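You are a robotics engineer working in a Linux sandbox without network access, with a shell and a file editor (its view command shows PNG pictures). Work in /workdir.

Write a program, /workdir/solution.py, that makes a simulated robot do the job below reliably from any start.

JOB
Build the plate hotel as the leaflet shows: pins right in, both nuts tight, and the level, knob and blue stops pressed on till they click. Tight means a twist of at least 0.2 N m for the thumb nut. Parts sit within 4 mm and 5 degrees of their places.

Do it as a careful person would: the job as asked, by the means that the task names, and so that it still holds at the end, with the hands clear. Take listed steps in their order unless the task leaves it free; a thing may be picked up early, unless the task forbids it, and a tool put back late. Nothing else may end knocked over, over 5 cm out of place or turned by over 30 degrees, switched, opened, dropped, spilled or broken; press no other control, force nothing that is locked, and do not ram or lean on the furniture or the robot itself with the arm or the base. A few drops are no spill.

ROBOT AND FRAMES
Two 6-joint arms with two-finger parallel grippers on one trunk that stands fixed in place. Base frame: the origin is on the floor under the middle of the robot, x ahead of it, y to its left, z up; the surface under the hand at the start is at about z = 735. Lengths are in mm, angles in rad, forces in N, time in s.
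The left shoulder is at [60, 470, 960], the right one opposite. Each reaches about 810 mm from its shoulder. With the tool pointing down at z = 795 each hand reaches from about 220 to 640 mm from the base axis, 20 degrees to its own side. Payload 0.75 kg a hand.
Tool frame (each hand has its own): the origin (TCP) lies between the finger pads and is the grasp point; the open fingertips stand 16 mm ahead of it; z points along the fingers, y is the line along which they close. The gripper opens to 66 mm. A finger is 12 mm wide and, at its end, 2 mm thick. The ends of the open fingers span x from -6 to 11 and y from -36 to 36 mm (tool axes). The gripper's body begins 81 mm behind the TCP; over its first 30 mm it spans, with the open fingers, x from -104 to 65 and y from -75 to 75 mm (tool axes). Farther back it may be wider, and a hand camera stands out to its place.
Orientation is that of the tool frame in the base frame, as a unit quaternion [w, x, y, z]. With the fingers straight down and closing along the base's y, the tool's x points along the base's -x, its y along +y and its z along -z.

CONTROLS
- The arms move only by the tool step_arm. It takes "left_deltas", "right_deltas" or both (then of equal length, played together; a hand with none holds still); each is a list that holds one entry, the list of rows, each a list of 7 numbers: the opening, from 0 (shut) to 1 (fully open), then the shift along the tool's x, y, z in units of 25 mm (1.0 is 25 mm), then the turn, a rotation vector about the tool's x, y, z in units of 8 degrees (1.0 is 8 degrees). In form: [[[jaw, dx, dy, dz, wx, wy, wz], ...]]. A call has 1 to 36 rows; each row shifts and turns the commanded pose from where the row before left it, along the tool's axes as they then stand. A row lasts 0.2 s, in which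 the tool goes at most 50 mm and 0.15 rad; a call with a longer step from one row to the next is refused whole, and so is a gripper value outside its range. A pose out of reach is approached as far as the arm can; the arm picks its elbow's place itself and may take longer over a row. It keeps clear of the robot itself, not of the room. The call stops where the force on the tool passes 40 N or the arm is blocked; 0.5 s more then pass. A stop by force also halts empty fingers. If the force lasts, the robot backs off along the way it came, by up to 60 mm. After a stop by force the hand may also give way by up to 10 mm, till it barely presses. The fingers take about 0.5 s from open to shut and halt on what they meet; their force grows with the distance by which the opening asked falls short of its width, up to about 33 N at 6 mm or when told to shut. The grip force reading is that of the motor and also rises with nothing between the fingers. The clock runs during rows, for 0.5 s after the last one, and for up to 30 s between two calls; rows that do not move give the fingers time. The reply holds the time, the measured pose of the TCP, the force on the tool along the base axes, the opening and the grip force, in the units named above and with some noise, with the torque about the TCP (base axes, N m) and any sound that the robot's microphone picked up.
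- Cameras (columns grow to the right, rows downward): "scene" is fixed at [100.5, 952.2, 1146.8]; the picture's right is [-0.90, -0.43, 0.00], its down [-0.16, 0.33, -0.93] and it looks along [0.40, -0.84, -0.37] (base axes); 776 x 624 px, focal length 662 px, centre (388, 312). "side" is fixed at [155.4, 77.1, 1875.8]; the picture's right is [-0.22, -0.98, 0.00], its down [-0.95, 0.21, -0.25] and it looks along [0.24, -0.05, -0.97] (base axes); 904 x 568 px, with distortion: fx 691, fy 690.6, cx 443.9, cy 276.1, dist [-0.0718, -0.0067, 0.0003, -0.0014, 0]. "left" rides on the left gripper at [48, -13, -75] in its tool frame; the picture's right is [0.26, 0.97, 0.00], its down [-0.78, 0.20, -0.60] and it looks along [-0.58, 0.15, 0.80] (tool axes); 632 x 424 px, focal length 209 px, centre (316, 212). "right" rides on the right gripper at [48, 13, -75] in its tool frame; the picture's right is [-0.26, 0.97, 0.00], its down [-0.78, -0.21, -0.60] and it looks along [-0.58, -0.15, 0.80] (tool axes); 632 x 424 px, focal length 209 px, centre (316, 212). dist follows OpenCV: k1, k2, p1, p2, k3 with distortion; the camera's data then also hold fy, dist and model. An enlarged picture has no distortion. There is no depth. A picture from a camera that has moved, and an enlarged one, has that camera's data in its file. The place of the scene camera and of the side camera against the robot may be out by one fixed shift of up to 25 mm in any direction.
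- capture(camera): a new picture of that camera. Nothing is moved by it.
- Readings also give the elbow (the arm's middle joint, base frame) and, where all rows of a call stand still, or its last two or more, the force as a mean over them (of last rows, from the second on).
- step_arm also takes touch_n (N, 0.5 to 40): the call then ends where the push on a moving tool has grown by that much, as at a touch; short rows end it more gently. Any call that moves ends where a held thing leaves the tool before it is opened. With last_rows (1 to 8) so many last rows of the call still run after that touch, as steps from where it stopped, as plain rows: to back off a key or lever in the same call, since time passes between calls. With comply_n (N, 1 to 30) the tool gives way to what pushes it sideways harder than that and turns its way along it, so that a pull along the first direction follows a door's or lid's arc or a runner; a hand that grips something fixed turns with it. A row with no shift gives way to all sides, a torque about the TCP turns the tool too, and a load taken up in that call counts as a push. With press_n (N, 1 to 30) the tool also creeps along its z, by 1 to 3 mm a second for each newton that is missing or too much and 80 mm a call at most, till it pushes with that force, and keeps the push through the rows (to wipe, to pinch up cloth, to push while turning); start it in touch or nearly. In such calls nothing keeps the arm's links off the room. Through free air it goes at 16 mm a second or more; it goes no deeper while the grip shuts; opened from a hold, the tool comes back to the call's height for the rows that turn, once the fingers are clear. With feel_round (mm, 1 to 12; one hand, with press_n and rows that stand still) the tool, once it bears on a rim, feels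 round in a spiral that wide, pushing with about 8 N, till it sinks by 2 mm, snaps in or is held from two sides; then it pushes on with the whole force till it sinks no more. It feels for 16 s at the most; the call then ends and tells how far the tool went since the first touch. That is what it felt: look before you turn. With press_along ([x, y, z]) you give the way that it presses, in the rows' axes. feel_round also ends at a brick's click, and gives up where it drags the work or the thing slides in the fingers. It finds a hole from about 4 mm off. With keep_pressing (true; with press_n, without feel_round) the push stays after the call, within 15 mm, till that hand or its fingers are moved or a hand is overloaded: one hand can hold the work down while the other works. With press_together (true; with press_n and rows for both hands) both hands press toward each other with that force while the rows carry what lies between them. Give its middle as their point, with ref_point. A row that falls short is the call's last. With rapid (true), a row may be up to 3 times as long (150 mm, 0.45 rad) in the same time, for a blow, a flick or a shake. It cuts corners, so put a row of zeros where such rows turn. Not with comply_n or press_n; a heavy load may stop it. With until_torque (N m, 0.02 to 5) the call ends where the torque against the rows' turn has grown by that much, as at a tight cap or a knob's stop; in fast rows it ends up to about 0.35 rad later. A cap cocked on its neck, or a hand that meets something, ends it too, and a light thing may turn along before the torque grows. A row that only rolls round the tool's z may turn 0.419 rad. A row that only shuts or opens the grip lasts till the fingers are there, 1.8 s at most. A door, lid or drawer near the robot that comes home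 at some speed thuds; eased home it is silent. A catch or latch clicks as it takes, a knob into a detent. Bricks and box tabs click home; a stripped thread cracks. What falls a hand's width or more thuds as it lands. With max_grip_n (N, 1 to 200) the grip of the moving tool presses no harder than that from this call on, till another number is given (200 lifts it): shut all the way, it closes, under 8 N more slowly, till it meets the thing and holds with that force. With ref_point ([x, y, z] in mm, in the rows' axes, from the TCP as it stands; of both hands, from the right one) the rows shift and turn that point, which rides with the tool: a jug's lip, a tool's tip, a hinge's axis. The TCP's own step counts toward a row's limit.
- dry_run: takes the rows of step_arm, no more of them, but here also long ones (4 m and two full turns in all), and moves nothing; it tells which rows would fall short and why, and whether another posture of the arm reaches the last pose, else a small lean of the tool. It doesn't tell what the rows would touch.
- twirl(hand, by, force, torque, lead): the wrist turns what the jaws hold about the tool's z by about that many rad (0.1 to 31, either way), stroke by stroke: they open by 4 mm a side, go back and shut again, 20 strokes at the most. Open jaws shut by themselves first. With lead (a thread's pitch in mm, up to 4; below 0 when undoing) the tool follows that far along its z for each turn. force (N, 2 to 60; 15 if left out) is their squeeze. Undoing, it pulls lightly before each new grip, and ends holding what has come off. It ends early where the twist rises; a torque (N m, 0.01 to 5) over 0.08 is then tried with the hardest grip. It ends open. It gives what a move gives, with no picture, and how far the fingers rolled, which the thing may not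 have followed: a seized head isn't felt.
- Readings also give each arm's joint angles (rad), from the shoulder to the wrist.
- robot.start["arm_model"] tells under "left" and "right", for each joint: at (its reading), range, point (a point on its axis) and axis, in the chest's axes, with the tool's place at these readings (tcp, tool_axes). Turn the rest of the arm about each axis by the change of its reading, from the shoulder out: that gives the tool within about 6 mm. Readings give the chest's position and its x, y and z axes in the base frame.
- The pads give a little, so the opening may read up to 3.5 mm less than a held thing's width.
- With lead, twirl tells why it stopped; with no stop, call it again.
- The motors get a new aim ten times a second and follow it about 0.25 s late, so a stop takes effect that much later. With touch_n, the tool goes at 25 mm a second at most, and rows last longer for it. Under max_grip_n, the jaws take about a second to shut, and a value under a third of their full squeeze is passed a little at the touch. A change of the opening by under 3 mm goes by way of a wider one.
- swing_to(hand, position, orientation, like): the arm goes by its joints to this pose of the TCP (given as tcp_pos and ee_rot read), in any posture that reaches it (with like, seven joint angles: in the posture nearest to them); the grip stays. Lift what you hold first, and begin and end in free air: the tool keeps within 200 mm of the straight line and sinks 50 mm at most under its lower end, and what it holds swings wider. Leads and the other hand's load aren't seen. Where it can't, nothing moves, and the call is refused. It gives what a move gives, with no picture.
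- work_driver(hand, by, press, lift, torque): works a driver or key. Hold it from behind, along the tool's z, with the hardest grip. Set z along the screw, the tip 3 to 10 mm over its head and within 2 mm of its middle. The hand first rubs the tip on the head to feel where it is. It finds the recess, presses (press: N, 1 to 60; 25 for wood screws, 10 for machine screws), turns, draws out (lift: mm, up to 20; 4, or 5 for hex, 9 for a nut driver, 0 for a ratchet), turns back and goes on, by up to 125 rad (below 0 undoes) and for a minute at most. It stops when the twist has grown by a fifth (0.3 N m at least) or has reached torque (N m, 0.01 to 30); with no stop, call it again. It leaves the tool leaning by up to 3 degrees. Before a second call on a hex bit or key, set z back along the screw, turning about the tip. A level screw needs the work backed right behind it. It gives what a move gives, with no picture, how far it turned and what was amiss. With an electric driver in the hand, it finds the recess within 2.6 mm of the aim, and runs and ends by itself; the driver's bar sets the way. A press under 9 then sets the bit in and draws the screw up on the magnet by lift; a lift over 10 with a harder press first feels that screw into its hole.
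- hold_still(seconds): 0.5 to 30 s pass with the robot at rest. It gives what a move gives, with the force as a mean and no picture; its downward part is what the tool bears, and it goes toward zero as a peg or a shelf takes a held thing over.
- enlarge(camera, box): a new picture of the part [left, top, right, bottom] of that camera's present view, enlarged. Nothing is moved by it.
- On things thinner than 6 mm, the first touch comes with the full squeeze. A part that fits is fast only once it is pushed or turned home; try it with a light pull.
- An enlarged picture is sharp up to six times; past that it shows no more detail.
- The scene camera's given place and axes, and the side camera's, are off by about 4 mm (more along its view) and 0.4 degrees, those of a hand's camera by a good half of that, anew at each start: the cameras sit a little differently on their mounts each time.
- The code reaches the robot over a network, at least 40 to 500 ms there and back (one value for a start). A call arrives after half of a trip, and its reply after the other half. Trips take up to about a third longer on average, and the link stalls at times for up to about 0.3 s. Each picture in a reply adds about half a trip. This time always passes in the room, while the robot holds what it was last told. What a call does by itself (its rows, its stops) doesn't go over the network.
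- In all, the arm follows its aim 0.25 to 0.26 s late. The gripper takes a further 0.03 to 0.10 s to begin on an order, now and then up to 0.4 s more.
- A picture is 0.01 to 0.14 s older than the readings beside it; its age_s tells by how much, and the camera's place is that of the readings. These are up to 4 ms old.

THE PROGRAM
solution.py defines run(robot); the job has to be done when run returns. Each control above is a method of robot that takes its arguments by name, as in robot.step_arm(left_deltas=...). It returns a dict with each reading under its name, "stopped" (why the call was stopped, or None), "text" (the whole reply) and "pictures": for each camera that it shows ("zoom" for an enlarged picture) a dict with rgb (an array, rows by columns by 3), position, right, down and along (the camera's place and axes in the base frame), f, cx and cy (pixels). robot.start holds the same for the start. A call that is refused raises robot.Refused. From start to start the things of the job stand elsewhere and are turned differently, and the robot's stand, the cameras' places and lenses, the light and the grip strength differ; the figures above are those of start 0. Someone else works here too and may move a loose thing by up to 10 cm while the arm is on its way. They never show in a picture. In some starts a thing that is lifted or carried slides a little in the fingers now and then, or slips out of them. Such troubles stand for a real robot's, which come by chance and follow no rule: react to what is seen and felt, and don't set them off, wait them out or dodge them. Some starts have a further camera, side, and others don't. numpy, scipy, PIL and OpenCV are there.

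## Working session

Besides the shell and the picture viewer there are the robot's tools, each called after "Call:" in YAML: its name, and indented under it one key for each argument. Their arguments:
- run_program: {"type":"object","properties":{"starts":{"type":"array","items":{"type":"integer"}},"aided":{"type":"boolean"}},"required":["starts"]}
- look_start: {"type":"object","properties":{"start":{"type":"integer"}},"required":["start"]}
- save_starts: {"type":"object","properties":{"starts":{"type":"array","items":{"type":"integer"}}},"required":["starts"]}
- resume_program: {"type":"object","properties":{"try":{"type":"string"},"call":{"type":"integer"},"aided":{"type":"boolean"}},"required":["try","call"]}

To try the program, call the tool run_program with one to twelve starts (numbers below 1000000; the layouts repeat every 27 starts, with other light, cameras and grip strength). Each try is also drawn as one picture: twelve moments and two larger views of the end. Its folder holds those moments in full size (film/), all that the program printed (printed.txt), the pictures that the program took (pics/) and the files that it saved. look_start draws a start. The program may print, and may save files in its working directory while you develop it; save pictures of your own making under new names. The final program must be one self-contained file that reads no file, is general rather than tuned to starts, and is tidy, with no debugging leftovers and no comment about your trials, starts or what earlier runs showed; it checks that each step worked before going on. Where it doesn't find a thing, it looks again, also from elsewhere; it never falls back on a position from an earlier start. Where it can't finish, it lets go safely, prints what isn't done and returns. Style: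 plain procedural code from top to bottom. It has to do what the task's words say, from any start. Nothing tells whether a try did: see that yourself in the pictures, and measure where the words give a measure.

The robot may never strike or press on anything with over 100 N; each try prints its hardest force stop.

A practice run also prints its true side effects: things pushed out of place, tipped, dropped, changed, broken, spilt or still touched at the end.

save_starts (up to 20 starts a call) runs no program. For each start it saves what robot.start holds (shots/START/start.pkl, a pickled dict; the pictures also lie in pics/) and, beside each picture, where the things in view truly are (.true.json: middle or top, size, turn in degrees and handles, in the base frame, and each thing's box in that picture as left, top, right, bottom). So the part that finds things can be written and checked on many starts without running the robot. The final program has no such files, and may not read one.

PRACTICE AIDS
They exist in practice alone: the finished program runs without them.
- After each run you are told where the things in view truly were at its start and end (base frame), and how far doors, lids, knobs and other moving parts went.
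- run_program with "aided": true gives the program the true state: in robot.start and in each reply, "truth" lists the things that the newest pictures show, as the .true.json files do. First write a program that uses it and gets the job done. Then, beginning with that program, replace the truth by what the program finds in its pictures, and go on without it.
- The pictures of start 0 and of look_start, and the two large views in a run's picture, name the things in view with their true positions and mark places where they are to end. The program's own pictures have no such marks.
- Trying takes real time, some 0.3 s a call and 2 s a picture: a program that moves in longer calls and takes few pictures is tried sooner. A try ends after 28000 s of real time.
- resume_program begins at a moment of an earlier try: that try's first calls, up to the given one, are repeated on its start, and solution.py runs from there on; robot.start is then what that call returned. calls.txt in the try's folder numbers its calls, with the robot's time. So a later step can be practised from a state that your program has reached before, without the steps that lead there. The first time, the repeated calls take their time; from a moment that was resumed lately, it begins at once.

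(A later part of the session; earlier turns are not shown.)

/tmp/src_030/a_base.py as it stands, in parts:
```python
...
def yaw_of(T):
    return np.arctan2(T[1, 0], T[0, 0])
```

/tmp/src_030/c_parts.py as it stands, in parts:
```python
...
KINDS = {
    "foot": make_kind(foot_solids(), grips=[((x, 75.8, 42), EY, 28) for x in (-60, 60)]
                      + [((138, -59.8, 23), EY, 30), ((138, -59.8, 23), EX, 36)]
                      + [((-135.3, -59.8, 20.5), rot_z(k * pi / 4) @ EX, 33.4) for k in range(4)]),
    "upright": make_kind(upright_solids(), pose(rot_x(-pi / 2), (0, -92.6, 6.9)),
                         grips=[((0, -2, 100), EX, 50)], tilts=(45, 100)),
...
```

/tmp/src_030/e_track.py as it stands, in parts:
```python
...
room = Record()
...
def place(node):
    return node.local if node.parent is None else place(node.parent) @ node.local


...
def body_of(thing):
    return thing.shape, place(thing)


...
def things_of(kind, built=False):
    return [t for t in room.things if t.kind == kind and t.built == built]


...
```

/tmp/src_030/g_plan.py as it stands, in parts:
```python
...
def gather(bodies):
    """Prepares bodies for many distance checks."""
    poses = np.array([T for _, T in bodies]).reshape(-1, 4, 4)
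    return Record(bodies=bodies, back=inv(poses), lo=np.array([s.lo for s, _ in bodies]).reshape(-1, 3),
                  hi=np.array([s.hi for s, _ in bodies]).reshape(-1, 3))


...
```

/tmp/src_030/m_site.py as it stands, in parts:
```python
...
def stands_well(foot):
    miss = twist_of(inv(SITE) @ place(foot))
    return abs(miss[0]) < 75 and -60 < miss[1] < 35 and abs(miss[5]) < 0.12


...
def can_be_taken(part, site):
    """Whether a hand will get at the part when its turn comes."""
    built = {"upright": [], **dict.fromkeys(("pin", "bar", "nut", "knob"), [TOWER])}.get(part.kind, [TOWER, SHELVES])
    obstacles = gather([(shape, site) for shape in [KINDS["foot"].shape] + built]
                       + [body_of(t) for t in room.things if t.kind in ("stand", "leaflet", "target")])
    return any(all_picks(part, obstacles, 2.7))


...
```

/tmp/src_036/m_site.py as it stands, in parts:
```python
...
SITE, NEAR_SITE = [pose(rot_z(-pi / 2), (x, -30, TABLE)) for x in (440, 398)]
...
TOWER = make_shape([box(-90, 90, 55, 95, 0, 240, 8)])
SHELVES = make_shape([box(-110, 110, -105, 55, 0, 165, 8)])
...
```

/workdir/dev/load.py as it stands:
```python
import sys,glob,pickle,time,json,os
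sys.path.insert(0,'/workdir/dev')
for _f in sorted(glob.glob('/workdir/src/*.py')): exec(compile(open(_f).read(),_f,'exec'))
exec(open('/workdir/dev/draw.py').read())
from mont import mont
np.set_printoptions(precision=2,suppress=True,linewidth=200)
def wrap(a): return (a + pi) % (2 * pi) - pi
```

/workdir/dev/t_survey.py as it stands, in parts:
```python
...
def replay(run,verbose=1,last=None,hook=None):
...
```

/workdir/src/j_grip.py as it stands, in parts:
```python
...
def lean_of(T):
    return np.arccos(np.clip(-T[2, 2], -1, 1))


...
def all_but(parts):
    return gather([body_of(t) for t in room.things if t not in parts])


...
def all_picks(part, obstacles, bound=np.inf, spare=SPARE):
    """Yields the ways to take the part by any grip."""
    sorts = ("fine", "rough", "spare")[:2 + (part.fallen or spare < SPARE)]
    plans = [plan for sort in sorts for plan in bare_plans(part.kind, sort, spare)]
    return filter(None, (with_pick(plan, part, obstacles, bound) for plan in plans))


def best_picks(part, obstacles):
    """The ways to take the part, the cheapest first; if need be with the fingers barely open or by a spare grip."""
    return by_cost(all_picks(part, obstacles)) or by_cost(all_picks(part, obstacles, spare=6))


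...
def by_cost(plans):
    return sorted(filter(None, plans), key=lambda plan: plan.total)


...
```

```bash
cd /workdir && ls runs/055_start163 && cat src/z_run.py && cat src/i_find.py
```

```text
calls.txt
film
film.png
pics
printed.txt
solution.py
# ---------------------------------------------------------------- the job

def set_up(robot):
    vars(room).update(robot=robot, cov=np.zeros((0, 0)), nodes=[], things=[], missing=[], heard="", letdowns=[],
                      chance=np.random.RandomState(0))
    stand = add_thing("stand", None, np.eye(4), [0.1, 0.1, 12, 0.002, 0.002, 0.001])
    room.arms = [add_arm(name, stand, robot.start) for name in ("left", "right")]
    for arm in room.arms:
        calibrate_camera(arm, make_picture(robot.start["pictures"][arm.name]))
    for kind, count in KIT.items():
        for _ in range(count):
            lose(add_thing(kind, None, np.eye(4)))
    next(t for t in room.missing if t.kind == "target").shape = TARGET_IN_HOLDER


def part_in(seat):
    return next((t for t in things_of(seat.kind, True)
                 if t.parent is seat.parent and norm(t.local[:3, 3] - seat.local[:3, 3]) < 25), None)


def is_done(part):
    """Whether a part that has been put in needs no more work."""
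    return part.fast if part.kind in ("nut", *SNAP_FITS) else is_home(part.plan)


def advance(parts, seats):
    """Makes the next move toward filling the seats, with a fallen part first. False if there is none."""
    fallen, foot = [part for part in parts if part.fallen], things_of("foot")[0]
    site = place(foot)
    if norm(site[:3, 3] - foot.site[:3, 3]) > 20:
        make_room(foot, SITE)
        return True
    own = [seat for seat in seats if any(part.seat is seat for part in fallen)]
    plan = (fallen and plan_next(fallen, own or seats)) or plan_next(parts, seats)
    if plan:
        move_part(plan)
    return (bool(plan) or any(put_aside(part, lambda t: not can_be_taken(t, site)) for part in fallen)
            or any(pass_over(part, seats) for part in fallen if not is_upright(part)) or clear_around(parts, site))


def fill(seats):
    """Fits a part into each of the seats. Returns whether that worked."""
    kind = seats[0].kind
    for _ in range(8 * len(seats)):
        unfinished = [part for part in map(part_in, seats) if part and not is_done(part)]
        empty = [seat for seat in seats if not part_in(seat)]
        if unfinished:
            (screw_down if kind == "nut" else press_in_again)(unfinished[0])
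        elif empty:
            look_for([kind, "foot"])
            if not (things_of("foot") and things_of(kind) and advance(things_of(kind), empty)):
                return False
        else:
            return True
    return False


def steps():
    """The leaflet's steps: for each a name and the seats to fill."""
    foot = things_of("foot")[0]
    yield "uprights", [make_seat("upright", foot, (x, 75.8, 14), 40, 8) for x in (-60, 60)]
    pins = [make_seat("pin", foot, (x, 61.8, 34), 29, 8, EY) for x in (-60, 60)]
    yield "pins", pins
    yield "tie bar", [make_seat("bar", foot, (0, 75.8, 199.2), 23, 5)]
    uprights = things_of("upright", True)
    yield "thumb nuts", [make_seat("nut", upright, (0, 0, NUT_DOWN + 6.8), 6, 3) for upright in uprights]
    yield "knob", [make_seat("knob", things_of("bar", True)[0], (0, 0, 10), 12, 20)]
    for pin in things_of("pin", True):
        press_in_again(pin)
    yield "pins", pins
    for name, height in ("lower", 49.9), ("upper", 120.2):
        nests = [make_seat("nest", u, (0, -93.1, height), 21.8, 4, aside=-25 * EY) for u in uprights]
        yield name + " nests", nests
        yield name + " stops", [make_seat("stop", part_in(nest), (0, -74.6, 29.8), 10, 20) for nest in nests]
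        yield name + " nests", nests
    yield "post", [make_seat("post", foot, (138, -59.8, 14), 16, 10)]
    yield "level", [make_seat("level", foot, (-135.3, -59.8, 14), 6, 20)]
    yield "camera target", [make_seat("target", things_of("post", True)[0], (0, 0, 44), 14, 4)]


def build():
    if not (things_of("foot") and make_room(things_of("foot")[0], SITE)):
        print("Not done: the foot could not be found or brought into reach, and nothing is built.")
        return
    for name, seats in steps():
        if not fill(seats):
            print("Not done:", name, "and the steps after it.")
            return
    print("The plate hotel is built.")


def run(robot):
    set_up(robot)
    survey()
    build()
    for arm in room.arms:
        park(arm)
# ---------------------------------------------------------------- finding things on the table

KIT = {"foot": 1, "leaflet": 1, "nest": 4, "upright": 2, "bar": 1, "target": 1,
       "knob": 1, "level": 1, "pin": 2, "stop": 4, "post": 1, "nut": 2}
COLOURS = {"knob": "red", "level": "green", "pin": "yellow", "stop": "blue", "post": "dark", "nut": "dark"}
SEARCH = {"foot": ((0, 2 * pi), [0]), "leaflet": ((-2, -1.1), [0]), "bar": ((0, pi), [0]),
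          **dict.fromkeys(("nest", "upright"), ((0, pi), [0, pi])),
          "pin": ((0, pi), [a + b for a in (0, pi) for b in (0, 0.4, -0.4)]),
          **dict.fromkeys(("post", "target"), ((0, pi), [0, 0.5, -0.5]))}
WHOLE_TABLE = 530, 0, 750


def table_points(arm, uv, height=TABLE):
    """Where the rays through these pixels meet a level plane; far away for those that miss it."""
    camera = place(arm.camera)
    rays = np.c_[(uv - arm.lens.centre) / arm.lens.f, np.ones(len(uv))] @ camera[:3, :3].T
    return camera[:3, 3] + rays * (camera[2, 3] - height) / np.maximum(-rays[:, 2:], 0.05)


def ground_under(points):
    """The height of the table, or of the foot's plate, below each of these points."""
    on_plate = [(np.abs(apply(inv(place(foot)), points)[:, :2]) < (165, 100)).all(1) for foot in things_of("foot")]
    return TABLE + 14 * sum(on_plate, np.zeros(len(points)))


def colour_classes(tone, bench):
    """How well each pixel fits each class of colour, judged against the blue of the table."""
    red, green, blue = np.moveaxis(tone, 2, 0)
    light, warm, fresh = (red + green + blue) / 3, red - blue, green - (red + blue) / 2
    bluish = bench & (warm < np.percentile(warm[bench], 12) + 0.07)
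    warm, fresh = warm - np.median(warm[bluish]), fresh - np.median(fresh[bluish])
    plain = (bench & (np.abs(warm) < 0.07)).astype(np.float32)
    total, weight = [cv2.blur(m, (121, 121)) for m in (plain * light, plain)]
    usual = np.median(light[bluish])
    local = (total + 0.02 * usual) / (weight + 0.02)
    table = ramp(np.abs(warm), 0.17, 0.09) * ramp(light - local, 0.3, 0.15) * ramp(light - local, -0.9, -0.6)
    return dict(table=table, solid=1 - table, blue=ramp(warm, -0.1, -0.3),
                dark=ramp(light - np.maximum(local, usual), -0.25, -0.55) * ramp(warm, 0, 0.12) * ramp(warm, 0.8, 0.6),
                red=ramp(warm, 0.5, 0.8) * ramp(fresh, -0.08, -0.2),
                green=ramp(warm, 0.15, 0.35) * ramp(fresh - 0.5 * warm, -0.17, -0.08) * ramp(fresh, 0.04, 0.12),
                yellow=ramp(warm, 0.4, 0.65) * ramp(fresh, -0.06, 0.04) * ramp(fresh - 0.5 * warm, -0.08, -0.17))


def ground_in_view(arm, height):
    """Masks of the camera's view: where the ground of this height could show, and which of that is the bench."""
    camera, size = place(arm.camera), tuple(int(v) for v in arm.lens.size)
    uv = np.stack(np.meshgrid(np.arange(1.5, size[0], 4), np.arange(1.5, size[1], 4)), -1)
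    points = table_points(arm, uv.reshape(-1, 2), height)
    free = unhidden(apply(inv(camera), points + 2 * EZ), blockers_for(arm, None, camera))
    free &= ground_under(points) == height
    bench = free & (np.abs(points[:, :2] - (530, 0)) < (360, 620)).all(1)
    return [cv2.resize(m.reshape(uv.shape[:2]).astype(np.uint8), size) for m in (free, bench)]


def edge_map(picture):
    slope = norm([cv2.Sobel(picture.tone, -1, dx, 1 - dx, scale=1 / 8) for dx in (0, 1)], axis=(0, 3))
    return cv2.dilate(ramp(slope, 0.02, 0.06), np.ones((5, 5)))


def colour_maps(arm, pictures):
    """The classes of colour and the edges over the camera's whole view.

    "free" marks where the table could show, and "bare" where it or the foot's plate should show no edge.
    """
    (free, bench), (plate, _) = ground_in_view(arm, TABLE), ground_in_view(arm, TABLE + 14)
    bare = cv2.erode(free, np.ones((5, 5))) | cv2.erode(plate, np.ones((5, 5)))
    maps = {"free": np.zeros(free.shape, np.float32)}
    for picture in pictures:
        scale = arm.lens.f / picture.f
        M = np.c_[np.eye(2) * scale, arm.lens.centre - picture.centre * scale]
        tone, edge = [cv2.warpAffine(image, M, free.shape[::-1], flags=cv2.INTER_NEAREST)
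                      for image in (picture.tone, edge_map(picture))]
        shown = tone[..., 0] > 0
        if bench[shown].sum() > 500:
            for name, image in dict(colour_classes(tone, shown & (bench > 0)), edge=edge, free=free, bare=bare).items():
                maps.setdefault(name, 0 * maps["free"])[shown] = image[shown]
    return maps


def probes_of(thing, rest):
    """Pairs of a colour and points of a resting thing that show it: first inside it, then beside it."""
    kind, shape, back = thing.kind, thing.shape, inv(rest)
    large = kind in ("foot", "leaflet")
    margin, top = (7, 70) if large else (5, np.inf)
    points = np.random.RandomState(0).uniform(shape.lo - 2 * margin, shape.hi + 2 * margin, (20000, 3))
    depth, feet = depth_outside(shape, points), apply(back, apply(rest, points) * (1, 1, 0))
    covered = sight_blocked(shape, apply(back, 1e4 * EZ), feet, 0.8 * margin).any(1)
    rim = np.minimum(points - shape.lo, shape.hi - points)[:, shape.hi - shape.lo > 100].min(1, initial=99)
    points = apply(rest, points)
    low = (points[:, 2] > 0) & (points[:, 2] < top)
    inside = points[(depth < -1) & low & ((rim > 5) & (rim < 16) if large else True)]
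    beside = points[(depth > margin) & (depth < 1.5 * margin) & low & ~covered]
    probes = [(COLOURS.get(kind, "solid"), inside[:40]), ("table", beside[:40])]
    return probes + [("dark", points[(depth < 0) & (points[:, 2] > 22)][:24])] * (kind == "foot")


def map_values(arm, image, points):
    """The image's values at rows of points in the room; zero outside it."""
    uv = project(arm.lens, apply(inv(place(arm.camera)), points))
    return read_pixels(image, uv, cv2.INTER_NEAREST, cv2.BORDER_CONSTANT)


def likely_spots(arm, maps, probes, turns, near, count):
    """The places and turns on the table where the probes best fit the colours; near is (x, y, radius)."""
    colour, inside = probes[0]
    size = norm(inside[:, :2], axis=1).max()
    step = np.clip(size / 20, 2.5, 7)
    grid = np.stack(np.meshgrid(*[np.arange(c - near[2], c + near[2], step) for c in near[:2]], [TABLE]), -1)
    grid = grid.reshape(-1, 3)
    grid[:, 2] = ground_under(grid)
    nearby = cv2.dilate(maps[colour] * maps["free"], np.ones((9, 9) if size > 60 else (1, 1)))
    grid = grid[(np.abs(grid[:, :2] - (530, 0)) < (360, 720)).all(1)
                & (map_values(arm, nearby, grid[:, None] + np.percentile(inside[:, 2], 25) * EZ)[:, 0] > 0.4)]
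    if not len(grid):
        return []
    turns = np.arange(*turns, np.clip(2.2 * step / size, 0.07, 0.4))
    scores = np.ones((len(turns), len(grid)))
    for colour, points in probes:
        image = (maps[colour] - 0.6) * maps["free"]
        scores *= [1 + map_values(arm, image, grid[:, None] + points @ rot_z(a).T).mean(1) / 0.6 for a in turns]
    found = []
    while len(found) < count and scores.max() > 1.25:
        a, k = np.unravel_index(scores.argmax(), scores.shape)
        found.append(pose(rot_z(turns[a]), grid[k]))
        scores[:, norm(grid - grid[k], axis=1) < 20 + size / 3] = 0
    return found


def set_on_table(thing, T, doubt):
    """Believes the thing to rest at T, give or take doubt in mm and a hundredth of that in rad.

    One that has fallen may be propped up.
    """
    thing.parent, thing.local = None, T
    propped = [size_of(thing.shape) / 20, 0.08, 0.08] if thing.fallen else [0.3, 0.003, 0.003]
    level = [5, 0.04, 0.04] if thing.kind == "leaflet" else propped
    loosen(thing, spread_at(upright_frame(thing), [doubt, doubt, *level, doubt / 100]), 0)


def may_clash(thing, other):
    """Whether the thing cannot be where the other is believed to be. One that falls knocks smaller ones away."""
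    knocked = thing.fallen and other.parent is None and size_of(other.shape) < size_of(thing.shape) / 2
    return not (knocked or other.kind in ("unseen", "stand") or (thing.kind, other.kind) == ("target", "holder"))


def rate_guess(arm, pictures, maps, thing, spot, rest, probes):
    """Fits the thing as resting near the spot; the fit's merit is zero if it is not there."""
    kind, shape = thing.kind, thing.shape
    set_on_table(thing, spot @ rest, 30)
    fit = fit_thing(arm, pictures, thing, np.clip(norm(shape.hi) / 20, 3, 10))
    if thing.fallen and is_long(thing) and fit.match > 0.38:
        fit = fit_thing(arm, pictures, thing, thorough=True)
    fit.guess, T = thing.local, thing.local @ twist_pose(fit.change)
    inside, beside = [apply(T @ inv(rest), points)[None] for _, points in probes[:2]]
    shown = map_values(arm, maps["free"], np.hstack([inside, inside, beside])).mean()
    filled = map_values(arm, maps[probes[0][0]], inside).mean()
    others = gather([body_of(t) for t in room.things if may_clash(thing, t)])
    least = 0.4 if thing.fallen else {"foot": 0.6, "leaflet": 0.6, "nest": 0.75, "upright": 0.75}.get(kind, 0.88)
    sound = (fit.match > 0.72 and fit.count > 15 and fit.surprise < 30 and shown > least
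             and gap([(shape, T)], others, 0) > -4)
    if thing.fallen:
        sunk = ground_under([apply(T, middle_of(shape))])[0] - TABLE - height_of([(shape, T)])
        fit.merit = (sound and filled > 0.25 and fit.weakest > 0.3) * fit.proof * (1 - min(abs(sunk), 15) / 60)
    else:
        fit.merit = (sound and filled > 0.45 * shown) * fit.match ** 2 * fit.score
    return fit


def resting_guesses(arm, pictures, maps, thing, near):
    """Yields the best fit of the thing, as it is laid out on the table, for each likely spot."""
    rest = KINDS[thing.kind].rest
    probes = probes_of(thing, rest)
    turns, flips = SEARCH.get(thing.kind, ((0, 0.01), [0]))
    for spot in likely_spots(arm, maps, probes, turns, near, 3):
        yield max((rate_guess(arm, pictures, maps, thing, spot @ pose(rot_z(a)), rest, probes) for a in flips),
                  key=lambda fit: fit.merit)


def propped_poses(kind):
    """The poses of a long part that has one end up on something."""
    lengthwise = np.eye(3)[np.argmax(kind.shape.hi - kind.shape.lo)]
    turns = [T[:3, :3] for T in [kind.rest] + kind.falls if abs(T[2, :3] @ lengthwise) < 0.5]
    return [laid_down(kind.shape, turn(tilt * np.cross(R @ lengthwise, EZ)) @ R)
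            for R in turns for tilt in (-0.5, -0.25, 0.25, 0.5)]


def fallen_guesses(arm, pictures, maps, thing, near):
    """Yields the fits of the thing in all ways that it may have fallen, the best first."""
    kind, maps = KINDS[thing.kind], dict(maps, free=maps["bare"])
    yield from guesses_at(arm, pictures, maps, thing, near, [kind.rest] + kind.falls)
    if is_long(thing) and near is not WHOLE_TABLE:
        yield from guesses_at(arm, pictures, maps, thing, near, propped_poses(kind))


def guesses_at(arm, pictures, maps, thing, near, rests):
    kind, fits = KINDS[thing.kind], []
    for rest in rests:
        edges = facing_edges(thing.shape, apply(inv(rest), 1e4 * EZ))
        outline = apply(rest, edges[edges[:, 13] > 0, :3])
        probes = [probes_of(thing, rest)[0], ("edge", outline[np.linspace(0, len(outline) - 1, 60).astype(int)])]
        flips = 2 if np.ptp(outline) > 100 else 1 if len(kind.turns) == 24 and abs(rest[2, 2]) > 0.9 else 8
        for spot in likely_spots(arm, maps, probes, (0, 2 * pi if flips > 1 else 0.01), near, 8 if flips == 2 else 3):
            fits += [rate_guess(arm, pictures, maps, thing, spot @ pose(rot_z(2 * pi * k / flips)), rest, probes)
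                     for k in range(flips)]
    return sorted(fits, key=lambda fit: -fit.merit)


def find_in_view(arm, pictures, thing, near=WHOLE_TABLE):
    """Looks for a missing thing in these pictures."""
    maps = colour_maps(arm, pictures)
    guesses = fallen_guesses if thing.fallen else resting_guesses
    for fit in guesses(arm, pictures, maps, thing, near) if "table" in maps else ():
        if fit.merit > 0:
            set_on_table(thing, fit.guess, 30)
            correct(fit.H, fit.S, fit.change, fit.cov)
            room.missing.remove(thing)
            room.things.append(thing)
            return True
    return False


def lose(thing):
    thing.built = False
    room.things.remove(thing)
    room.missing.append(thing)


def make_sure(arm, thing):
    """Finds a fallen thing anew from close by. False if it was a mistake, or is out of sight and off the bench."""
    middle, size = centre_of(thing), size_of(thing.shape)
    if thing.fallen and any(go_and_view(arm, middle, distance + 0.7 * size, (30, 45, 60), thing=thing)
                            for distance in (110, 200)):
        pictures = look_over(arm, apply(place(thing), skin_of(thing.shape)), 15 + size / 6)
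        lose(thing)
        find_in_view(arm, pictures, thing, (*middle[:2], 20 + size / 2))
    elif thing.fallen and norm(np.clip(middle[:2], *room.bench) - middle[:2]) > 60:
        lose(thing)
    return thing in room.things


def study(arm, near=WHOLE_TABLE):
    """Follows up the known things in the camera's view and looks for the missing ones."""
    pictures = shoot_clear_half(arm)
    for thing in sorted(room.things, key=lambda t: -norm(t.shape.hi)):
        if thing.kind in KIT and thing.kind != "leaflet":
            observe(arm, pictures, thing)
    found = []
    for kind in KIT:
        found += itertools.takewhile(lambda thing: find_in_view(arm, pictures, thing, near),
                                     [t for t in room.missing if t.kind == kind])
    for thing in found:
        make_sure(arm, thing)


SURVEY = [((480, 130), 430, (0, 15, 30), 0), ((330, 280), 420, (0, 15), 0), ((660, 280), 400, (0, 15, 30), 0),
          ((470, 60), 300, (45,), 1), ((470, 60), 300, (45,), -1)]
SECOND_LOOKS = [((x, y), 330, (0, 15, 30), quarter) for quarter in (0, 2)
                for x, y in ((700, 480), (300, 480), (500, 450), (290, 80), (720, 100), (520, 200))]


def scan(arm, views, needed=None):
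    """Studies the table from these views on the arm's side, all of them or while needed() holds."""
    for (x, y), distance, leans, quarter in views:
        if needed is None or needed():
            across = rot_z(arm.side * quarter * pi / 2) @ EY
            if go_and_view(arm, (x, -arm.side * y, TABLE), distance, leans, across):
                study(arm)


def look_for(kinds):
    """Searches the table for the missing things of these kinds."""
    def needed():
        return any(t.kind in kinds for t in room.missing)
    for views, arm in itertools.product((SECOND_LOOKS[:6], SURVEY[:3] + SECOND_LOOKS[6:]), room.arms[::-1]):
        if needed():
            park(other_arm(arm))
            scan(arm, views, needed)
    return not needed()


def survey():
    """Finds the kit and, from seeing it in many postures, the arms' offsets."""
    unseen = add_thing("unseen", None, np.eye(4))
    for arm in room.arms:
        park(other_arm(arm))
        scan(arm, SURVEY)
    look_for(KIT)
    room.things.remove(unseen)
    mark_bench()


def mark_bench():
    """Takes the ground that the kit covers as safe to put things on."""
    points = np.vstack([apply(place(t), skin_of(t.shape)) for t in room.things if t.kind in KIT] + [[450, 0, 0]])
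    room.bench = points[:, :2].min(0), points[:, :2].max(0)
```

View /workdir/runs/055_start163/film.png

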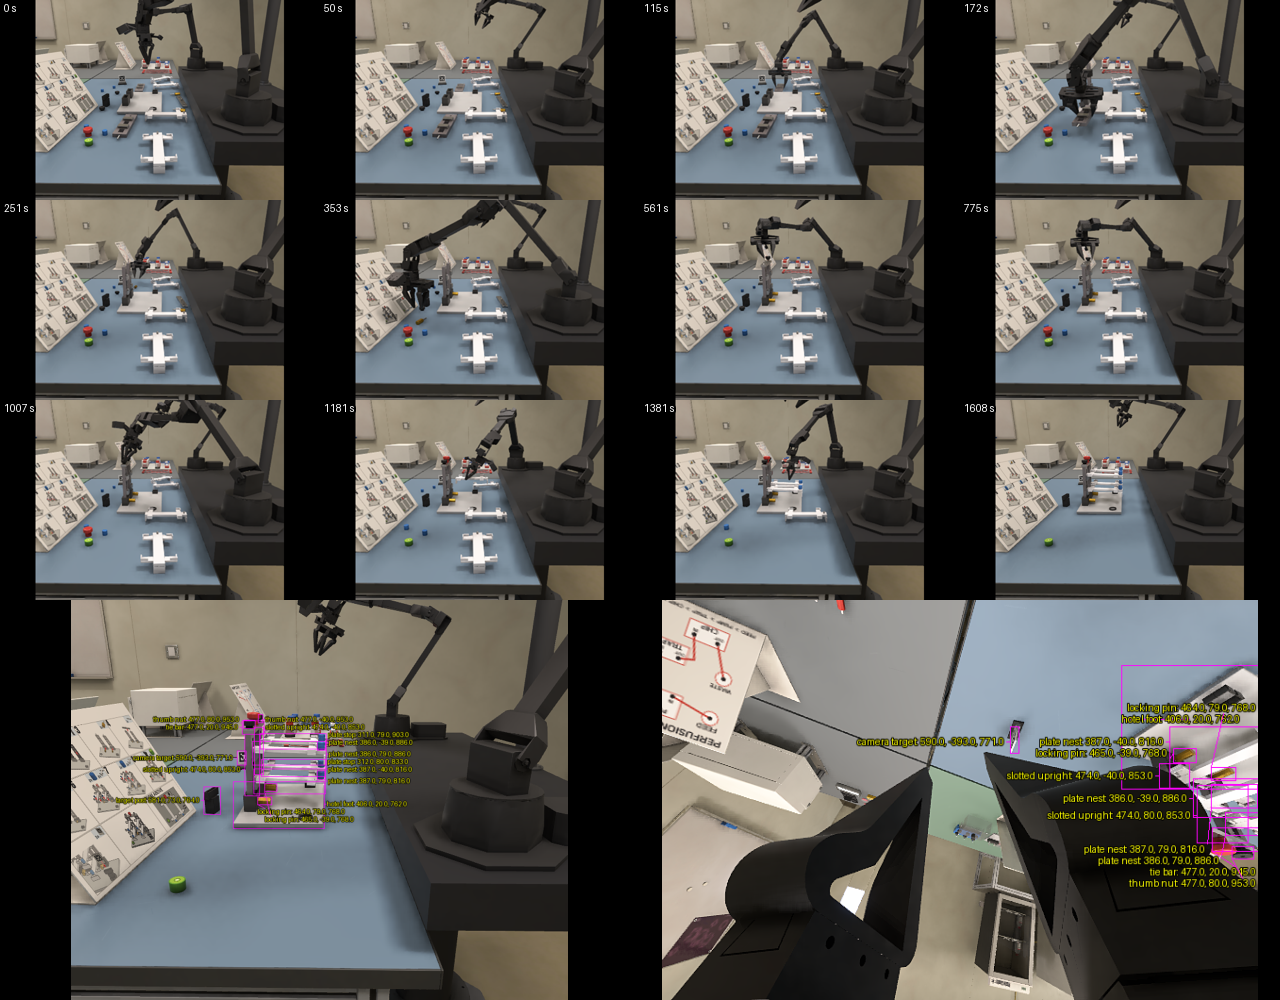

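```bash
cd /workdir && cut -c1-110 runs/055_start163/calls.txt | awk '{print $1,$2,$3,$4,$5}' | sed -n '1,90p' | column -c 200; echo ...; cut -c1-110 runs/055_start163/calls.txt | awk '{print $1,$2,$3,$4,$5}' | tail -100 | column -c 200; cat src/j_grip.py
```

```text
...
# ---------------------------------------------------------------- choosing a grip
# A seat says where a kind of part belongs in a parent. The part enters along the seat's way,
# by its depth, and waits for that at the stage. Once it is let go, it comes to rest at its home.

BACK_OFF, SPARE, LOW_LEAN = 65, 14, radians(70)


def make_seat(kind, parent, at, depth, force, way=-EZ, aside=None):
    stage = -way * (depth + 28) if aside is None else aside - way * (depth + 8)
    return Record(kind=kind, parent=parent, local=shift(at), home=shift(at),
                  depth=depth, force=force, way=way, stage=stage)


def seat_pose(seat):
    return seat.local if seat.parent is None else place(seat.parent) @ seat.local


@functools.cache
def grips_of(kind, sort="fine"):
    """The tool's poses on the part, each with the width that it grips."""
    found, rest, is_round = [], KINDS[kind].rest, len(KINDS[kind].turns) == 24
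    for point, across, width in KINDS[kind].grips.get(sort, ()):
        for angle, flip in itertools.product(np.arange(48 if not is_round else 1 if across[2] else 25) * pi / 24, BOTH):
            along, closing = turn(across * angle) @ (EX if across[2] else -EZ), flip * across
            R = np.c_[np.cross(closing, along), closing, along]
            grip = pose(R, point - R @ PAD)
            grip = grip if sort == "spare" else shift(rest[2, :3] * lift_for(rest @ grip, width, 0)) @ grip
            if (sort == "spare" or lean_of(rest @ grip) < LOW_LEAN) and gap(
                    finger_bodies(grip, width + 5) + [(HAND, grip)], gather([(KINDS[kind].shape, np.eye(4))]), 1) > 0:
                found.append((grip, width))
    return found


def lift_for(tool, width, ground):
    """By how much the tool has to be raised for its open fingertips to clear the ground."""
    lowest = tool[2] @ (3.05, 0, 15.7, 1) - np.abs(tool[2, :2]) @ (4.75, (width + SPARE) / 2 + 2)
    return max(0, ground + 2.5 - lowest)


def lean_of(T):
    return np.arccos(np.clip(-T[2, 2], -1, 1))


def reach_through(arm, poses):
    """The joint angles for these tool poses and their awkwardness, if they join up."""
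    path = []
    for T in poses:
        path.append(joints_for(arm, T))
        if path[-1] is None or np.abs(path[-1] - path[0]).max() > 1.1:
            return None
    return Record(poses=poses, path=path, cost=max(awkwardness(q) for q in path))


def pick_options(plan, part):
    """Ways to take the part by the plan's grip: tool poses for gripping, coming and lifting.

    The grip is raised as far as the ground asks for; for a thin part the fingertips then go down to it.
    A small fallen part may be gripped askew, since it turns between the fingers, and is drawn out backward.
    """
    found, T, ground = [], place(part), ground_under([centre_of(part)])[0]
    skews = (0, -0.4, 0.4) if part.fallen and len(KINDS[part.kind].turns) > 2 and not is_upright(part) else (0,)
    for symmetry, skew in itertools.product(KINDS[part.kind].turns, skews):
        square = T @ symmetry @ plan.grip
        lift = lift_for(square, plan.width, ground)
        if lean_of(square) < LOW_LEAN and lift < 9:
            pads = shift(apply(square, PAD))
            tool = pads @ pose(rot_z(skew), lift * EZ) @ inv(pads) @ square
            back = tool @ shift(0, 0, -BACK_OFF)
            option = reach_through(plan.arm, [tool, back, back if part.fallen else shift(0, 0, 45) @ tool])
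            if option:
                dip = shift(0, 0, -np.clip(lift - 4.5, 0, 2.5))
                option.symmetry, option.grip = symmetry, inv(T) @ dip @ tool
                option.squared = inv(T) @ dip @ shift(0, 0, lift) @ square
                option.cost += 0.6 * lean_of(tool) ** 2 + 0.25 * lift + 2 * abs(skew)
                found.append(option)
    return sorted(found, key=lambda option: option.cost)


def seat_options(arm, seat, grip):
    """Ways to seat a part by this grip: tool poses for seated, leaving and waiting at the stage."""
    found, goal = [], seat_pose(seat)
    least, most = (-LOW_LEAN, LOW_LEAN) if seat.parent is None else KINDS[seat.kind].tilts
    for symmetry in KINDS[seat.kind].turns:
        tool = goal @ symmetry @ grip
        if least <= np.copysign(lean_of(tool), tool[2, 0]) <= most:
            option = reach_through(arm, [tool, tool @ shift(0, 0, -50), shift(goal[:3, :3] @ seat.stage) @ tool])
            if option:
                option.symmetry = symmetry
                found.append(option)
    return sorted(found, key=lambda option: option.cost)


def letdowns_at(T):
    """How often the tool has failed at about this pose."""
    misses = [twist_of(inv(other) @ T) for other in room.letdowns]
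    return sum(norm(miss[:3]) < 15 and norm(miss[3:]) < 0.4 for miss in misses)


def crowding(plan, option, obstacles, least=7):
    """A cost for poses that have failed and for passing close to things; infinite if the hand comes within least."""
    q, cost = option.path, 0
    for angles in q[0], (q[0] + q[1]) / 2, q[1], q[2]:
        bodies = arm_bodies(plan.arm, angles, min(plan.opening, OPEN))
        tips, hand, height = gap(bodies[:2], obstacles, 9), gap(bodies[2:4], obstacles, 20), height_of(bodies[2:4])
        if tips < 2 or hand < least or height < 7 or height_of(bodies[:2]) < 2:
            return np.inf
        cost = max(cost, (9 - tips) / 5 + (20 - min(hand, height)) / 12)
    return cost + 0.8 * letdowns_at(option.poses[0])


def seen_near(arm, shape, T, point, blockers):
    """How many of the shape's edge samples near a point show; all as seen from the camera."""
    edges = edges_in_view([arm.lens], [(shape, np.eye(4))], T, blockers, 1)
    return (norm(apply(T, edges[:, :3]) - point, axis=1) < 35).sum()


def blindness(arm, seat, option, grip, width):
    """A cost for not seeing the seat and the part's leading end from the stage."""
    if seat.parent is None:
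        return 0
    back, shape, goal = inv(option.poses[2] @ arm.camera.local), KINDS[seat.kind].shape, seat_pose(seat)
    fingers = [(s, back @ T, 0.8) for s, T in finger_bodies(option.poses[2], width)]
    others = [(t.shape, back @ place(t), 0.3) for t in room.things if t.built and t is not seat.parent]
    part, tip = back @ option.poses[2] @ inv(grip), leading_end(seat.kind)
    counts = [seen_near(arm, shape, part, apply(part, tip), fingers),
              seen_near(arm, seat.parent.shape, back @ place(seat.parent),
                        apply(back @ goal, tip - seat.depth * seat.way), fingers + others + [(shape, part, 0.3)])]
    return sum(1.5 * np.exp(-count / 25) for count in counts)


def leading_end(kind):
    return np.array({"nest": (0, 83, 0), "pin": (0, 29, 0)}.get(kind, (0, 0, 0)), float)


def best_of(options, penalty):
    """The cheapest of options that are sorted by cost, once a penalty is added."""
    best = None
    for option in options:
        if best is not None and option.cost >= best.total - 0.15:
            break
        option.total = option.cost + penalty(option)
        if option.total < (np.inf if best is None else best.total):
            best = option
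    return best


def all_but(parts):
    return gather([body_of(t) for t in room.things if t not in parts])


def bare_plans(kind, sort="fine", spare=SPARE):
    return [Record(arm=arm, grip=grip, width=width, opening=width + spare, total=float(sort != "fine"))
            for arm in room.arms for grip, width in grips_of(kind, sort)]


def is_upright(part):
    return not KINDS[part.kind].falls or place(part)[2, :3] @ KINDS[part.kind].rest[2, :3] > 0.7


def all_picks(part, obstacles, bound=np.inf, spare=SPARE):
    """Yields the ways to take the part by any grip."""
    sorts = ("fine", "rough", "spare")[:2 + (part.fallen or spare < SPARE)]
    plans = [plan for sort in sorts for plan in bare_plans(part.kind, sort, spare)]
    return filter(None, (with_pick(plan, part, obstacles, bound) for plan in plans))


def best_picks(part, obstacles):
    """The ways to take the part, the cheapest first; if need be with the fingers barely open or by a spare grip."""
    return by_cost(all_picks(part, obstacles)) or by_cost(all_picks(part, obstacles, spare=6))


def with_pick(plan, part, obstacles, bound=np.inf):
    """The plan with the best way to take the part added, if the two cost less than bound."""
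    options = [o for o in pick_options(plan, part) if plan.total + o.cost < bound]
    pick = best_of(options, lambda option: crowding(plan, option, obstacles))
    if pick and plan.total + pick.total < bound:
        grip = inv(pick.symmetry) @ pick.squared
        return Record(**{**vars(plan), "part": part, "pick": pick, "grip": grip, "total": plan.total + pick.total})
    return None


def with_put(plan, seat, obstacles, bound=np.inf):
    """The plan with the best way into the seat added, if the two cost less than bound.

    On the table the hand keeps more room, so that it can take the part again even if that shifts.
    """
    options = [o for o in seat_options(plan.arm, seat, plan.grip) if plan.total + o.cost < bound]
    put = best_of(options, lambda option: crowding(plan, option, obstacles, 16 if seat.parent is None else 7))
    total = plan.total + put.total if put else np.inf
    if put and seat.parent is not None:
        far_side = plan.arm.side * (seat_pose(seat) - place(things_of("foot")[0]))[1, 3] > 35
        total += blindness(plan.arm, seat, put, plan.grip, plan.width) + 3.5 * far_side
    return Record(**{**vars(plan), "seat": seat, "put": put, "total": total}) if total < bound else None


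def by_cost(plans):
    return sorted(filter(None, plans), key=lambda plan: plan.total)


def complete(halves, add, what, obstacles, bound=np.inf):
    """The cheapest plan under bound that add makes of one of the half plans, or None."""
    best = None
    for half in halves:
        if half.total < bound - 0.15:
            best = add(half, what, obstacles, bound) or best
            bound = best.total if best else bound
    return best


def ways_to_lay(part):
    """Pairs of a pose in which to let go of the part on the table and the one that it then comes to rest in.

    One that has tipped over is turned up in stages, since the hand cannot lean far near the table.
    """
    kind = KINDS[part.kind]
    if is_upright(part) or part.kind == "nest":
        return [(kind.rest, kind.rest)]
    if part.kind == "target":
        return [(kind.falls[0], kind.falls[0])]
    if part.kind == "upright":
        return [(laid_down(part.shape, rot_y(tilt) @ kind.rest[:3, :3]), kind.rest) for tilt in radians([0, -48, 48])]
    axis, slant = (EX, 40) if part.kind == "bar" else (-EY, 15)
    on_side = part.kind == "bar" or place(part)[2, 2] < -0.5
    stages = [(0, kind.rest), (slant, kind.rest)] + [(105, kind.falls[0])] * int(on_side)
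    return [(laid_down(part.shape, turn(axis * radians(tilt))), rest) for tilt, rest in stages]


def free_spots(part):
    """Yields seats on the table with room around them, in a mixed order that starts near the part."""
    obstacles = all_but([part])
    lo, hi = np.maximum(room.bench[0], (205, -620)), np.minimum(room.bench[1], (800, 620))
    draws = room.chance.uniform((*lo, -pi, 0.2, 0), (*hi, pi, 1, 200), (16000, 5))
    order = norm(draws[:, :2] - centre_of(part)[:2], axis=1) * draws[:, 3] + draws[:, 4]
    draws = draws[np.lexsort((order, np.arange(len(draws)) // 4000))]
    for (x, y, yaw, _, _), (laid, rest) in zip(draws, itertools.cycle(ways_to_lay(part))):
        spot = make_seat(part.kind, None, (0, 0, 0), 0, 0, -laid[2, :3])
        spot.local, spot.home = [pose(rot_z(yaw), (x, y, TABLE)) @ T for T in (laid, rest)]
        outline = apply(spot.local, skin_of(part.shape))[:, :2]
        if (outline > lo).all() and (outline < hi).all() and gap([(part.shape, spot.local)], obstacles, 15) >= 15:
            yield spot


def lying_at(part, spot):
    return Record(**{**vars(part), "local": spot.home, "fallen": False})


def plan_by_table(part, puts, bound):
    """The first of two moves by way of the table that end with one of puts and cost less than bound."""
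    obstacles, best = all_but([part]), None
    picks = best_picks(part, obstacles)
    for count, spot in enumerate(free_spots(part) if picks else ()):
        if count > (40 if best else 120 if bound < np.inf else 700):
            break
        second = complete(puts, with_pick, lying_at(part, spot), obstacles, bound - picks[0].total)
        first = second and complete(picks, with_put, spot, obstacles, bound - second.total)
        if first:
            best, bound = first, first.total + second.total
            best.both = bound
    return best


def passes_for(part, seats):
    """Yields pairs of plans: one hand holds an overturned part out, the other takes it to a seat or the table."""
    obstacles, rest = all_but([part]), KINDS[part.kind].rest
    picks = best_picks(part, obstacles)
    spots = list(itertools.islice((spot for spot in free_spots(part) if picks and spot.local[0, 3] < 560), 200))
    takers = by_cost(next(filter(None, (with_put(plan, seat, obstacles, 3) for seat in seats + spots)), None)
                     for plan in bare_plans(part.kind) if lean_of(rest @ plan.grip) < radians(48))
    draws = room.chance.uniform((250, -90, 130, -1, 0.8, -pi), (400, 90, 320, 1, LOW_LEAN, pi), (4000, 6))
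    for (x, y, z, heading, lean, roll), pick in zip(draws, itertools.cycle(picks)):
        R = rot_z(pick.arm.side * pi / 2 + heading) @ rot_y(pi - lean) @ rot_z(roll)
        spot = make_seat(part.kind, None, (0, 0, 0), 0, 0)
        spot.local = spot.home = pose(R, (x, y, TABLE + z)) @ inv(pick.grip)
        give = with_put(pick, spot, obstacles)
        if give and gap([(part.shape, spot.local)], obstacles, 30) >= 30:
            around = gather(obstacles.bodies + arm_bodies(give.arm, give.put.path[0], give.opening))
            others = [plan for plan in takers if plan.arm is not give.arm]
            get = complete(others, with_pick, lying_at(part, spot), around)
            if get:
                yield Record(give=give, get=get, total=give.total + get.total + 2 * (get.seat.parent is None))


def plan_next(parts, seats):
    """The best way to bring one of the parts into one of the seats, or first to a better spot; or None."""
    kind, obstacles = parts[0].kind, all_but(parts)
    plans = bare_plans(kind) + bare_plans(kind, "spare") * (kind == "target" and not is_upright(parts[0]))
    puts = by_cost(with_put(plan, seat, obstacles) for plan in plans for seat in seats)
    best = next(iter(by_cost(complete(puts, with_pick, part, all_but([part])) for part in parts)), None)
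    if puts and not (kind == "target" and is_upright(parts[0])) and not (best and best.total < 4):
        bound = best.total - 1 if best else np.inf
        for part in sorted(parts, key=lambda part: puts[0].arm.side * centre_of(part)[1]):
            first = plan_by_table(part, puts, bound)
            best, bound = (first, first.both - 0.5) if first else (best, bound)
    return bestbash: column: command not found
bash: column: command not found
```

```bash
cd /workdir && sed -n '1,75p' runs/055_start163/calls.txt | cut -c1-60 | paste - - - ; echo ...; tail -40 runs/055_start163/calls.txt | cut -c1-60 | paste - - -; cat dev/ck.py; cat dev/t_surv2.py; ls runs/051_start134/*.pkl | head -50
```

```text
1 4.2 s step_arm	2 6.2 s step_arm	3 6.4 s enlarge
4 6.8 s enlarge	5 16.6 s step_arm	6 16.8 s enlarge
7 17.2 s enlarge	8 25.6 s step_arm	9 25.8 s enlarge
10 26.1 s enlarge	11 33.7 s step_arm	12 33.9 s enlarge
13 34.2 s enlarge	14 43.7 s step_arm	15 43.9 s enlarge
16 44.2 s enlarge	17 50.4 s step_arm	18 53.8 s step_arm
19 54.1 s enlarge	20 54.4 s enlarge	21 59.2 s step_arm
22 59.4 s enlarge	23 59.8 s enlarge	24 64.4 s step_arm
25 64.7 s enlarge	26 65.0 s enlarge	27 69.3 s step_arm
28 69.5 s enlarge	29 69.9 s enlarge	30 76.2 s step_arm
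31 76.5 s enlarge	32 76.8 s enlarge	33 109.6 s step_arm
34 109.8 s capture	35 110.2 s enlarge	36 112.5 s step_arm
37 113.8 s step_arm	38 115.4 s step_arm	39 117.6 s step_arm
40 117.8 s capture	41 118.2 s enlarge	42 125.1 s step_arm
43 125.3 s capture	44 125.6 s enlarge	45 127.7 s step_arm
46 127.9 s capture	47 128.3 s enlarge	48 129.9 s step_arm
49 131.0 s step_arm	50 132.2 s step_arm	51 133.3 s step_arm
52 135.6 s step_arm	53 135.9 s capture	54 136.2 s enlarge
55 139.8 s step_arm	56 142.0 s step_arm	57 143.1 s step_arm
58 143.4 s capture	59 143.7 s enlarge	60 145.3 s step_arm
61 147.7 s step_arm	62 147.9 s capture	63 148.3 s enlarge
64 154.5 s step_arm	65 161.9 s step_arm	66 162.3 s capture
67 162.7 s enlarge	68 165.0 s step_arm	69 166.3 s step_arm
70 167.4 s step_arm	71 168.5 s step_arm	72 170.2 s step_arm
73 172.4 s step_arm	74 172.7 s capture	75 173.0 s enlarge
...
884 1557.4 s enlarge	885 1562.4 s step_arm	886 1562.7 s capture
887 1563.0 s enlarge	888 1565.0 s step_arm	889 1565.2 s capture
890 1565.5 s enlarge	891 1567.2 s step_arm	892 1568.3 s step_arm
893 1569.5 s step_arm	894 1570.6 s step_arm	895 1572.9 s step_arm
896 1573.2 s capture	897 1573.5 s enlarge	898 1575.3 s step_arm
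899 1575.6 s capture	900 1575.9 s enlarge	901 1577.6 s step_arm
902 1578.8 s step_arm	903 1579.9 s step_arm	904 1581.0 s step_arm
905 1583.2 s step_arm	906 1583.4 s capture	907 1583.8 s enlarge
908 1585.6 s step_arm	909 1585.8 s capture	910 1586.2 s enlarge
911 1587.8 s step_arm	912 1589.0 s step_arm	913 1591.5 s step_arm
914 1591.8 s capture	915 1592.1 s enlarge	916 1594.6 s step_arm
917 1596.7 s step_arm	918 1598.9 s step_arm	919 1600.3 s step_arm
920 1602.6 s step_arm	921 1602.9 s capture	922 1603.2 s enlarge
923 1608.3 s step_arm		
exec(open('/workdir/dev/load.py').read())
def load_ck(f):
    vars(room).update(pickle.load(open('/workdir/runs/'+f,'rb')))
    for t in room.things+room.missing: t.shape=TARGET_IN_HOLDER if t.kind=='target' and len(t.shape.corners)>1 else KINDS[t.kind].shape
def show(plan):
    f=lambda o:f"lean {np.degrees(lean_of(o.poses[0])):.0f} az {np.degrees(np.arctan2(o.poses[0][1,2],o.poses[0][0,2])):.0f} cam {'low' if o.poses[0][2,0]<0 else 'top'} c {o.cost:.1f}+{o.total-o.cost:.1f}"
    return f"{plan.part.kind} w{plan.width} {plan.arm.name} | pick {f(plan.pick)} | "+(f"put {f(plan.put)} | " if hasattr(plan,'put') else '')+f"total {plan.total:.1f}"
exec(open('/workdir/dev/t_survey.py').read())
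for run in sys.argv[1:]:
    t0=time.time();replay(run,0)
    ck=pickle.load(open(sorted(glob.glob(f'/workdir/runs/{run}/ck_*.pkl'),key=lambda f:int(re.findall(r'ck_(\d+)',f)[0]))[0],'rb'))
    ref=[(t.kind,t.local[:2,3]) for t in ck['things'] if t.kind in KIT and t.parent is None]
    bad=[(t.kind,t.local[:2,3].round()) for t in room.things if t.kind in KIT and min([norm(p-t.local[:2,3]) for k,p in ref if k==t.kind]+[99])>(8 if t.kind!='leaflet' else 25)]
    print(run,'missing',[t.kind for t in room.missing],'differs',bad,round(time.time()-t0),flush=True)
runs/051_start134/ck_116.pkl
runs/051_start134/ck_158.pkl
runs/051_start134/ck_177.pkl
runs/051_start134/ck_195.pkl
runs/051_start134/ck_213.pkl
runs/051_start134/ck_231.pkl
runs/051_start134/ck_249.pkl
runs/051_start134/ck_255.pkl
runs/051_start134/ck_275.pkl
runs/051_start134/ck_307.pkl
runs/051_start134/ck_32.pkl
runs/051_start134/ck_330.pkl
runs/051_start134/ck_361.pkl
runs/051_start134/ck_414.pkl
runs/051_start134/ck_502.pkl
runs/051_start134/ck_532.pkl
runs/051_start134/ck_639.pkl
runs/051_start134/ck_64.pkl
runs/051_start134/ck_668.pkl
runs/051_start134/ck_683.pkl
runs/051_start134/ck_699.pkl
runs/051_start134/ck_729.pkl
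runs/051_start134/ck_759.pkl
runs/051_start134/ck_790.pkl
runs/051_start134/ck_819.pkl
runs/051_start134/ck_840.pkl
runs/051_start134/ck_869.pkl
runs/051_start134/ck_893.pkl
runs/051_start134/ck_923.pkl
runs/051_start134/ck_946.pkl
runs/051_start134/ck_96.pkl
runs/051_start134/ck_976.pkl
runs/051_start134/ck_977.pkl
runs/051_start134/moves.pkl
```

```bash
cd /workdir && cat dev/t_survey.py; grep -n '"post"' src/c_parts.py; grep -n -A14 'post=' src/c_parts.py | head -40; cat > /tmp/p1.py <<'E'
exec(open('/workdir/dev/t_survey.py').read())
def show(plan):
    f=lambda o:f"lean {np.degrees(lean_of(o.poses[0])):.0f} az {np.degrees(np.arctan2(o.poses[0][1,2],o.poses[0][0,2])):.0f} cam {'low' if o.poses[0][2,0]<0 else 'top'} c {o.cost:.1f}+{o.total-o.cost:.1f}"
    return f"{plan.part.kind} w{plan.width} {plan.arm.name} | pick {f(plan.pick)} | "+(f"put {f(plan.put)} | " if hasattr(plan,'put') else '')+f"total {plan.total:.1f}"
replay('055_start163',0)
for t in room.things: print(t.kind,place(t)[:3,3].round(),round(np.degrees(yaw_of(place(t)))))
post=things_of('post')[0];foot=things_of('foot')[0];site=place(foot)
print(can_be_taken(post,site), stands_well(foot,SITE))
obstacles = gather([(shape, site) for shape in [KINDS["foot"].shape,TOWER,SHELVES]]+ [body_of(t) for t in room.things if t.kind in ("stand", "leaflet", "target")])
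for p in by_cost(all_picks(post,obstacles))[:10]: print('later',show(p))
for p in best_picks(post,all_but([post]))[:10]: print('now',show(p))
d={k:v for k,v in vars(room).items() if k!='robot'}
pickle.dump(d,open('/tmp/s163.pkl','wb'))
E
timeout 500 python /tmp/p1.py
```

```text
"""Replays the survey of a run from its pictures: python dev/t_survey.py run [verbose] [last call]"""
exec(open('/workdir/dev/ck.py').read())
import re
def rawp(f):
    j=json.load(open(f[:-4]+'.json'));j=j.get('camera',j) if isinstance(j.get('camera'),dict) else j
    return dict(j,rgb=cv2.imread(f)[...,::-1])
def pic_files(run):
    D=f'/workdir/runs/{run}/'
    calls=[int(l.split()[0]) for l in open(D+'calls.txt') if l.split()[3] in('capture','enlarge')]
    files=sorted((f for f in glob.glob(D+'pics/*.png') if not os.path.basename(f).startswith('000')),key=lambda f:int(os.path.basename(f).split('_')[0]))
    return dict(zip(calls,files))
def replay(run,verbose=1,last=None,hook=None):
    D=f'/workdir/runs/{run}/';log=open(D+'log.txt').read().split('\n')
    end=int(next(re.match(r'\[(\d+)',l)[1] for l in log if 'SURVEY' in l))
    ck=pickle.load(open(sorted(glob.glob(D+'ck_*.pkl'),key=lambda f:int(re.findall(r'ck_(\d+)',f)[0]))[0],'rb'))
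    start=dict(pictures={n:rawp(D+f'pics/000_{n}.png') for n in('left','right')})
    for a in ck['arms']:
        fake=Record(side=a.side,parent=Record(parent=None,local=np.eye(4)),tool=Record(local=np.eye(4)),offsets=np.zeros(6))
        T=make_picture(start['pictures'][a.name]).pose@inv(a.mount);q=joints_for(fake,T)
        start[a.name+'_joint angles']=np.insert(q,2,0);start[a.name+'_tcp_pos']=T[:3,3]
    set_up(Record(start=start));unseen=add_thing('unseen',None,np.eye(4))
    cal=lambda a:f"off {np.degrees(a.offsets).round(1)} cam {(twist_of(inv(a.mount)@a.camera.local)*[1,1,1,57,57,57]).round(1)}"
    if verbose:
        for a in room.arms: print(a.name,'f',round(a.lens.f,1),cal(a))
    name=None;files=pic_files(run)
    for l in log:
        m=re.match(r'\[(\d+) \d+\]\s+(follow (.)|study)',l)
        if not m: continue
        n=int(m[1])
        if n>(last or end): break
        if m[3]: name=m[3];continue
        arm=room.arms[name=='r'];pics=[make_picture(rawp(files[k])) for k in(n-1,n)]
        fake=Record(side=arm.side,parent=Record(parent=None,local=np.eye(4)),tool=Record(local=np.eye(4)),offsets=np.zeros(6))
        lo,hi=LOWEST.copy(),HIGHEST.copy();LOWEST[:]-=.3;HIGHEST[:]+=.3
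        q=joints_for(fake,pics[0].pose@inv(arm.mount));LOWEST[:],HIGHEST[:]=lo,hi
        o=other_arm(arm);set_joints(o,np.array([-0.25,-0.6,1.9,0,1.3,0]));set_joints(arm,q)
        globals()['shoot_clear_half']=lambda a:pics
        room.call=n;room.notes=[]
        study(arm)
        if hook: hook(arm,pics,n)
        if verbose: print(n,name,cal(arm),'\n     ',' '.join(room.notes))
_ft=fit_thing;_last=[None]
def fit_thing(*a,**k):
    _last[0]=_ft(*a,**k);return _last[0]
_ob=observe
def observe(arm,p,t,*a):
    r=_ob(arm,p,t,*a);f=_last[0];r=None if f.count<12 else f.match>=0.65 and f.surprise<=40
    if r is not None: room.notes.append(f"{t.kind[:4]}{'' if r else '!'}:{f.match:.2f}/{f.count}/{f.surprise:.0f}")
    return r
_fv=find_in_view;_co=correct;_chg=[0]
def correct(H,S,change,cov):
    _chg[0]=change@inv(S)@change;_co(H,S,change,cov)
def find_in_view(arm,p,t,*a):
    r=_fv(arm,p,t,*a)
    if r: room.notes.append(f"+{t.kind[:4]}{centre_of(t)[:2].round()}/{_chg[0]:.0f}")
    return r
if __name__=='__main__' and len(sys.argv)>1 and sys.argv[0].endswith('t_survey.py'):
    replay(sys.argv[1],1,int(sys.argv[2]) if len(sys.argv)>2 else None)
131:    "post": make_kind(post_solids(), symmetry=2,Traceback (most recent call last):
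  File "/tmp/p1.py", line 5, in <module>
    replay('055_start163',0)
    ~~~~~~^^^^^^^^^^^^^^^^^^
  File "<string>", line 13, in replay
FileNotFoundError: [Errno 2] No such file or directory: '/workdir/runs/055_start163/log.txt'
```

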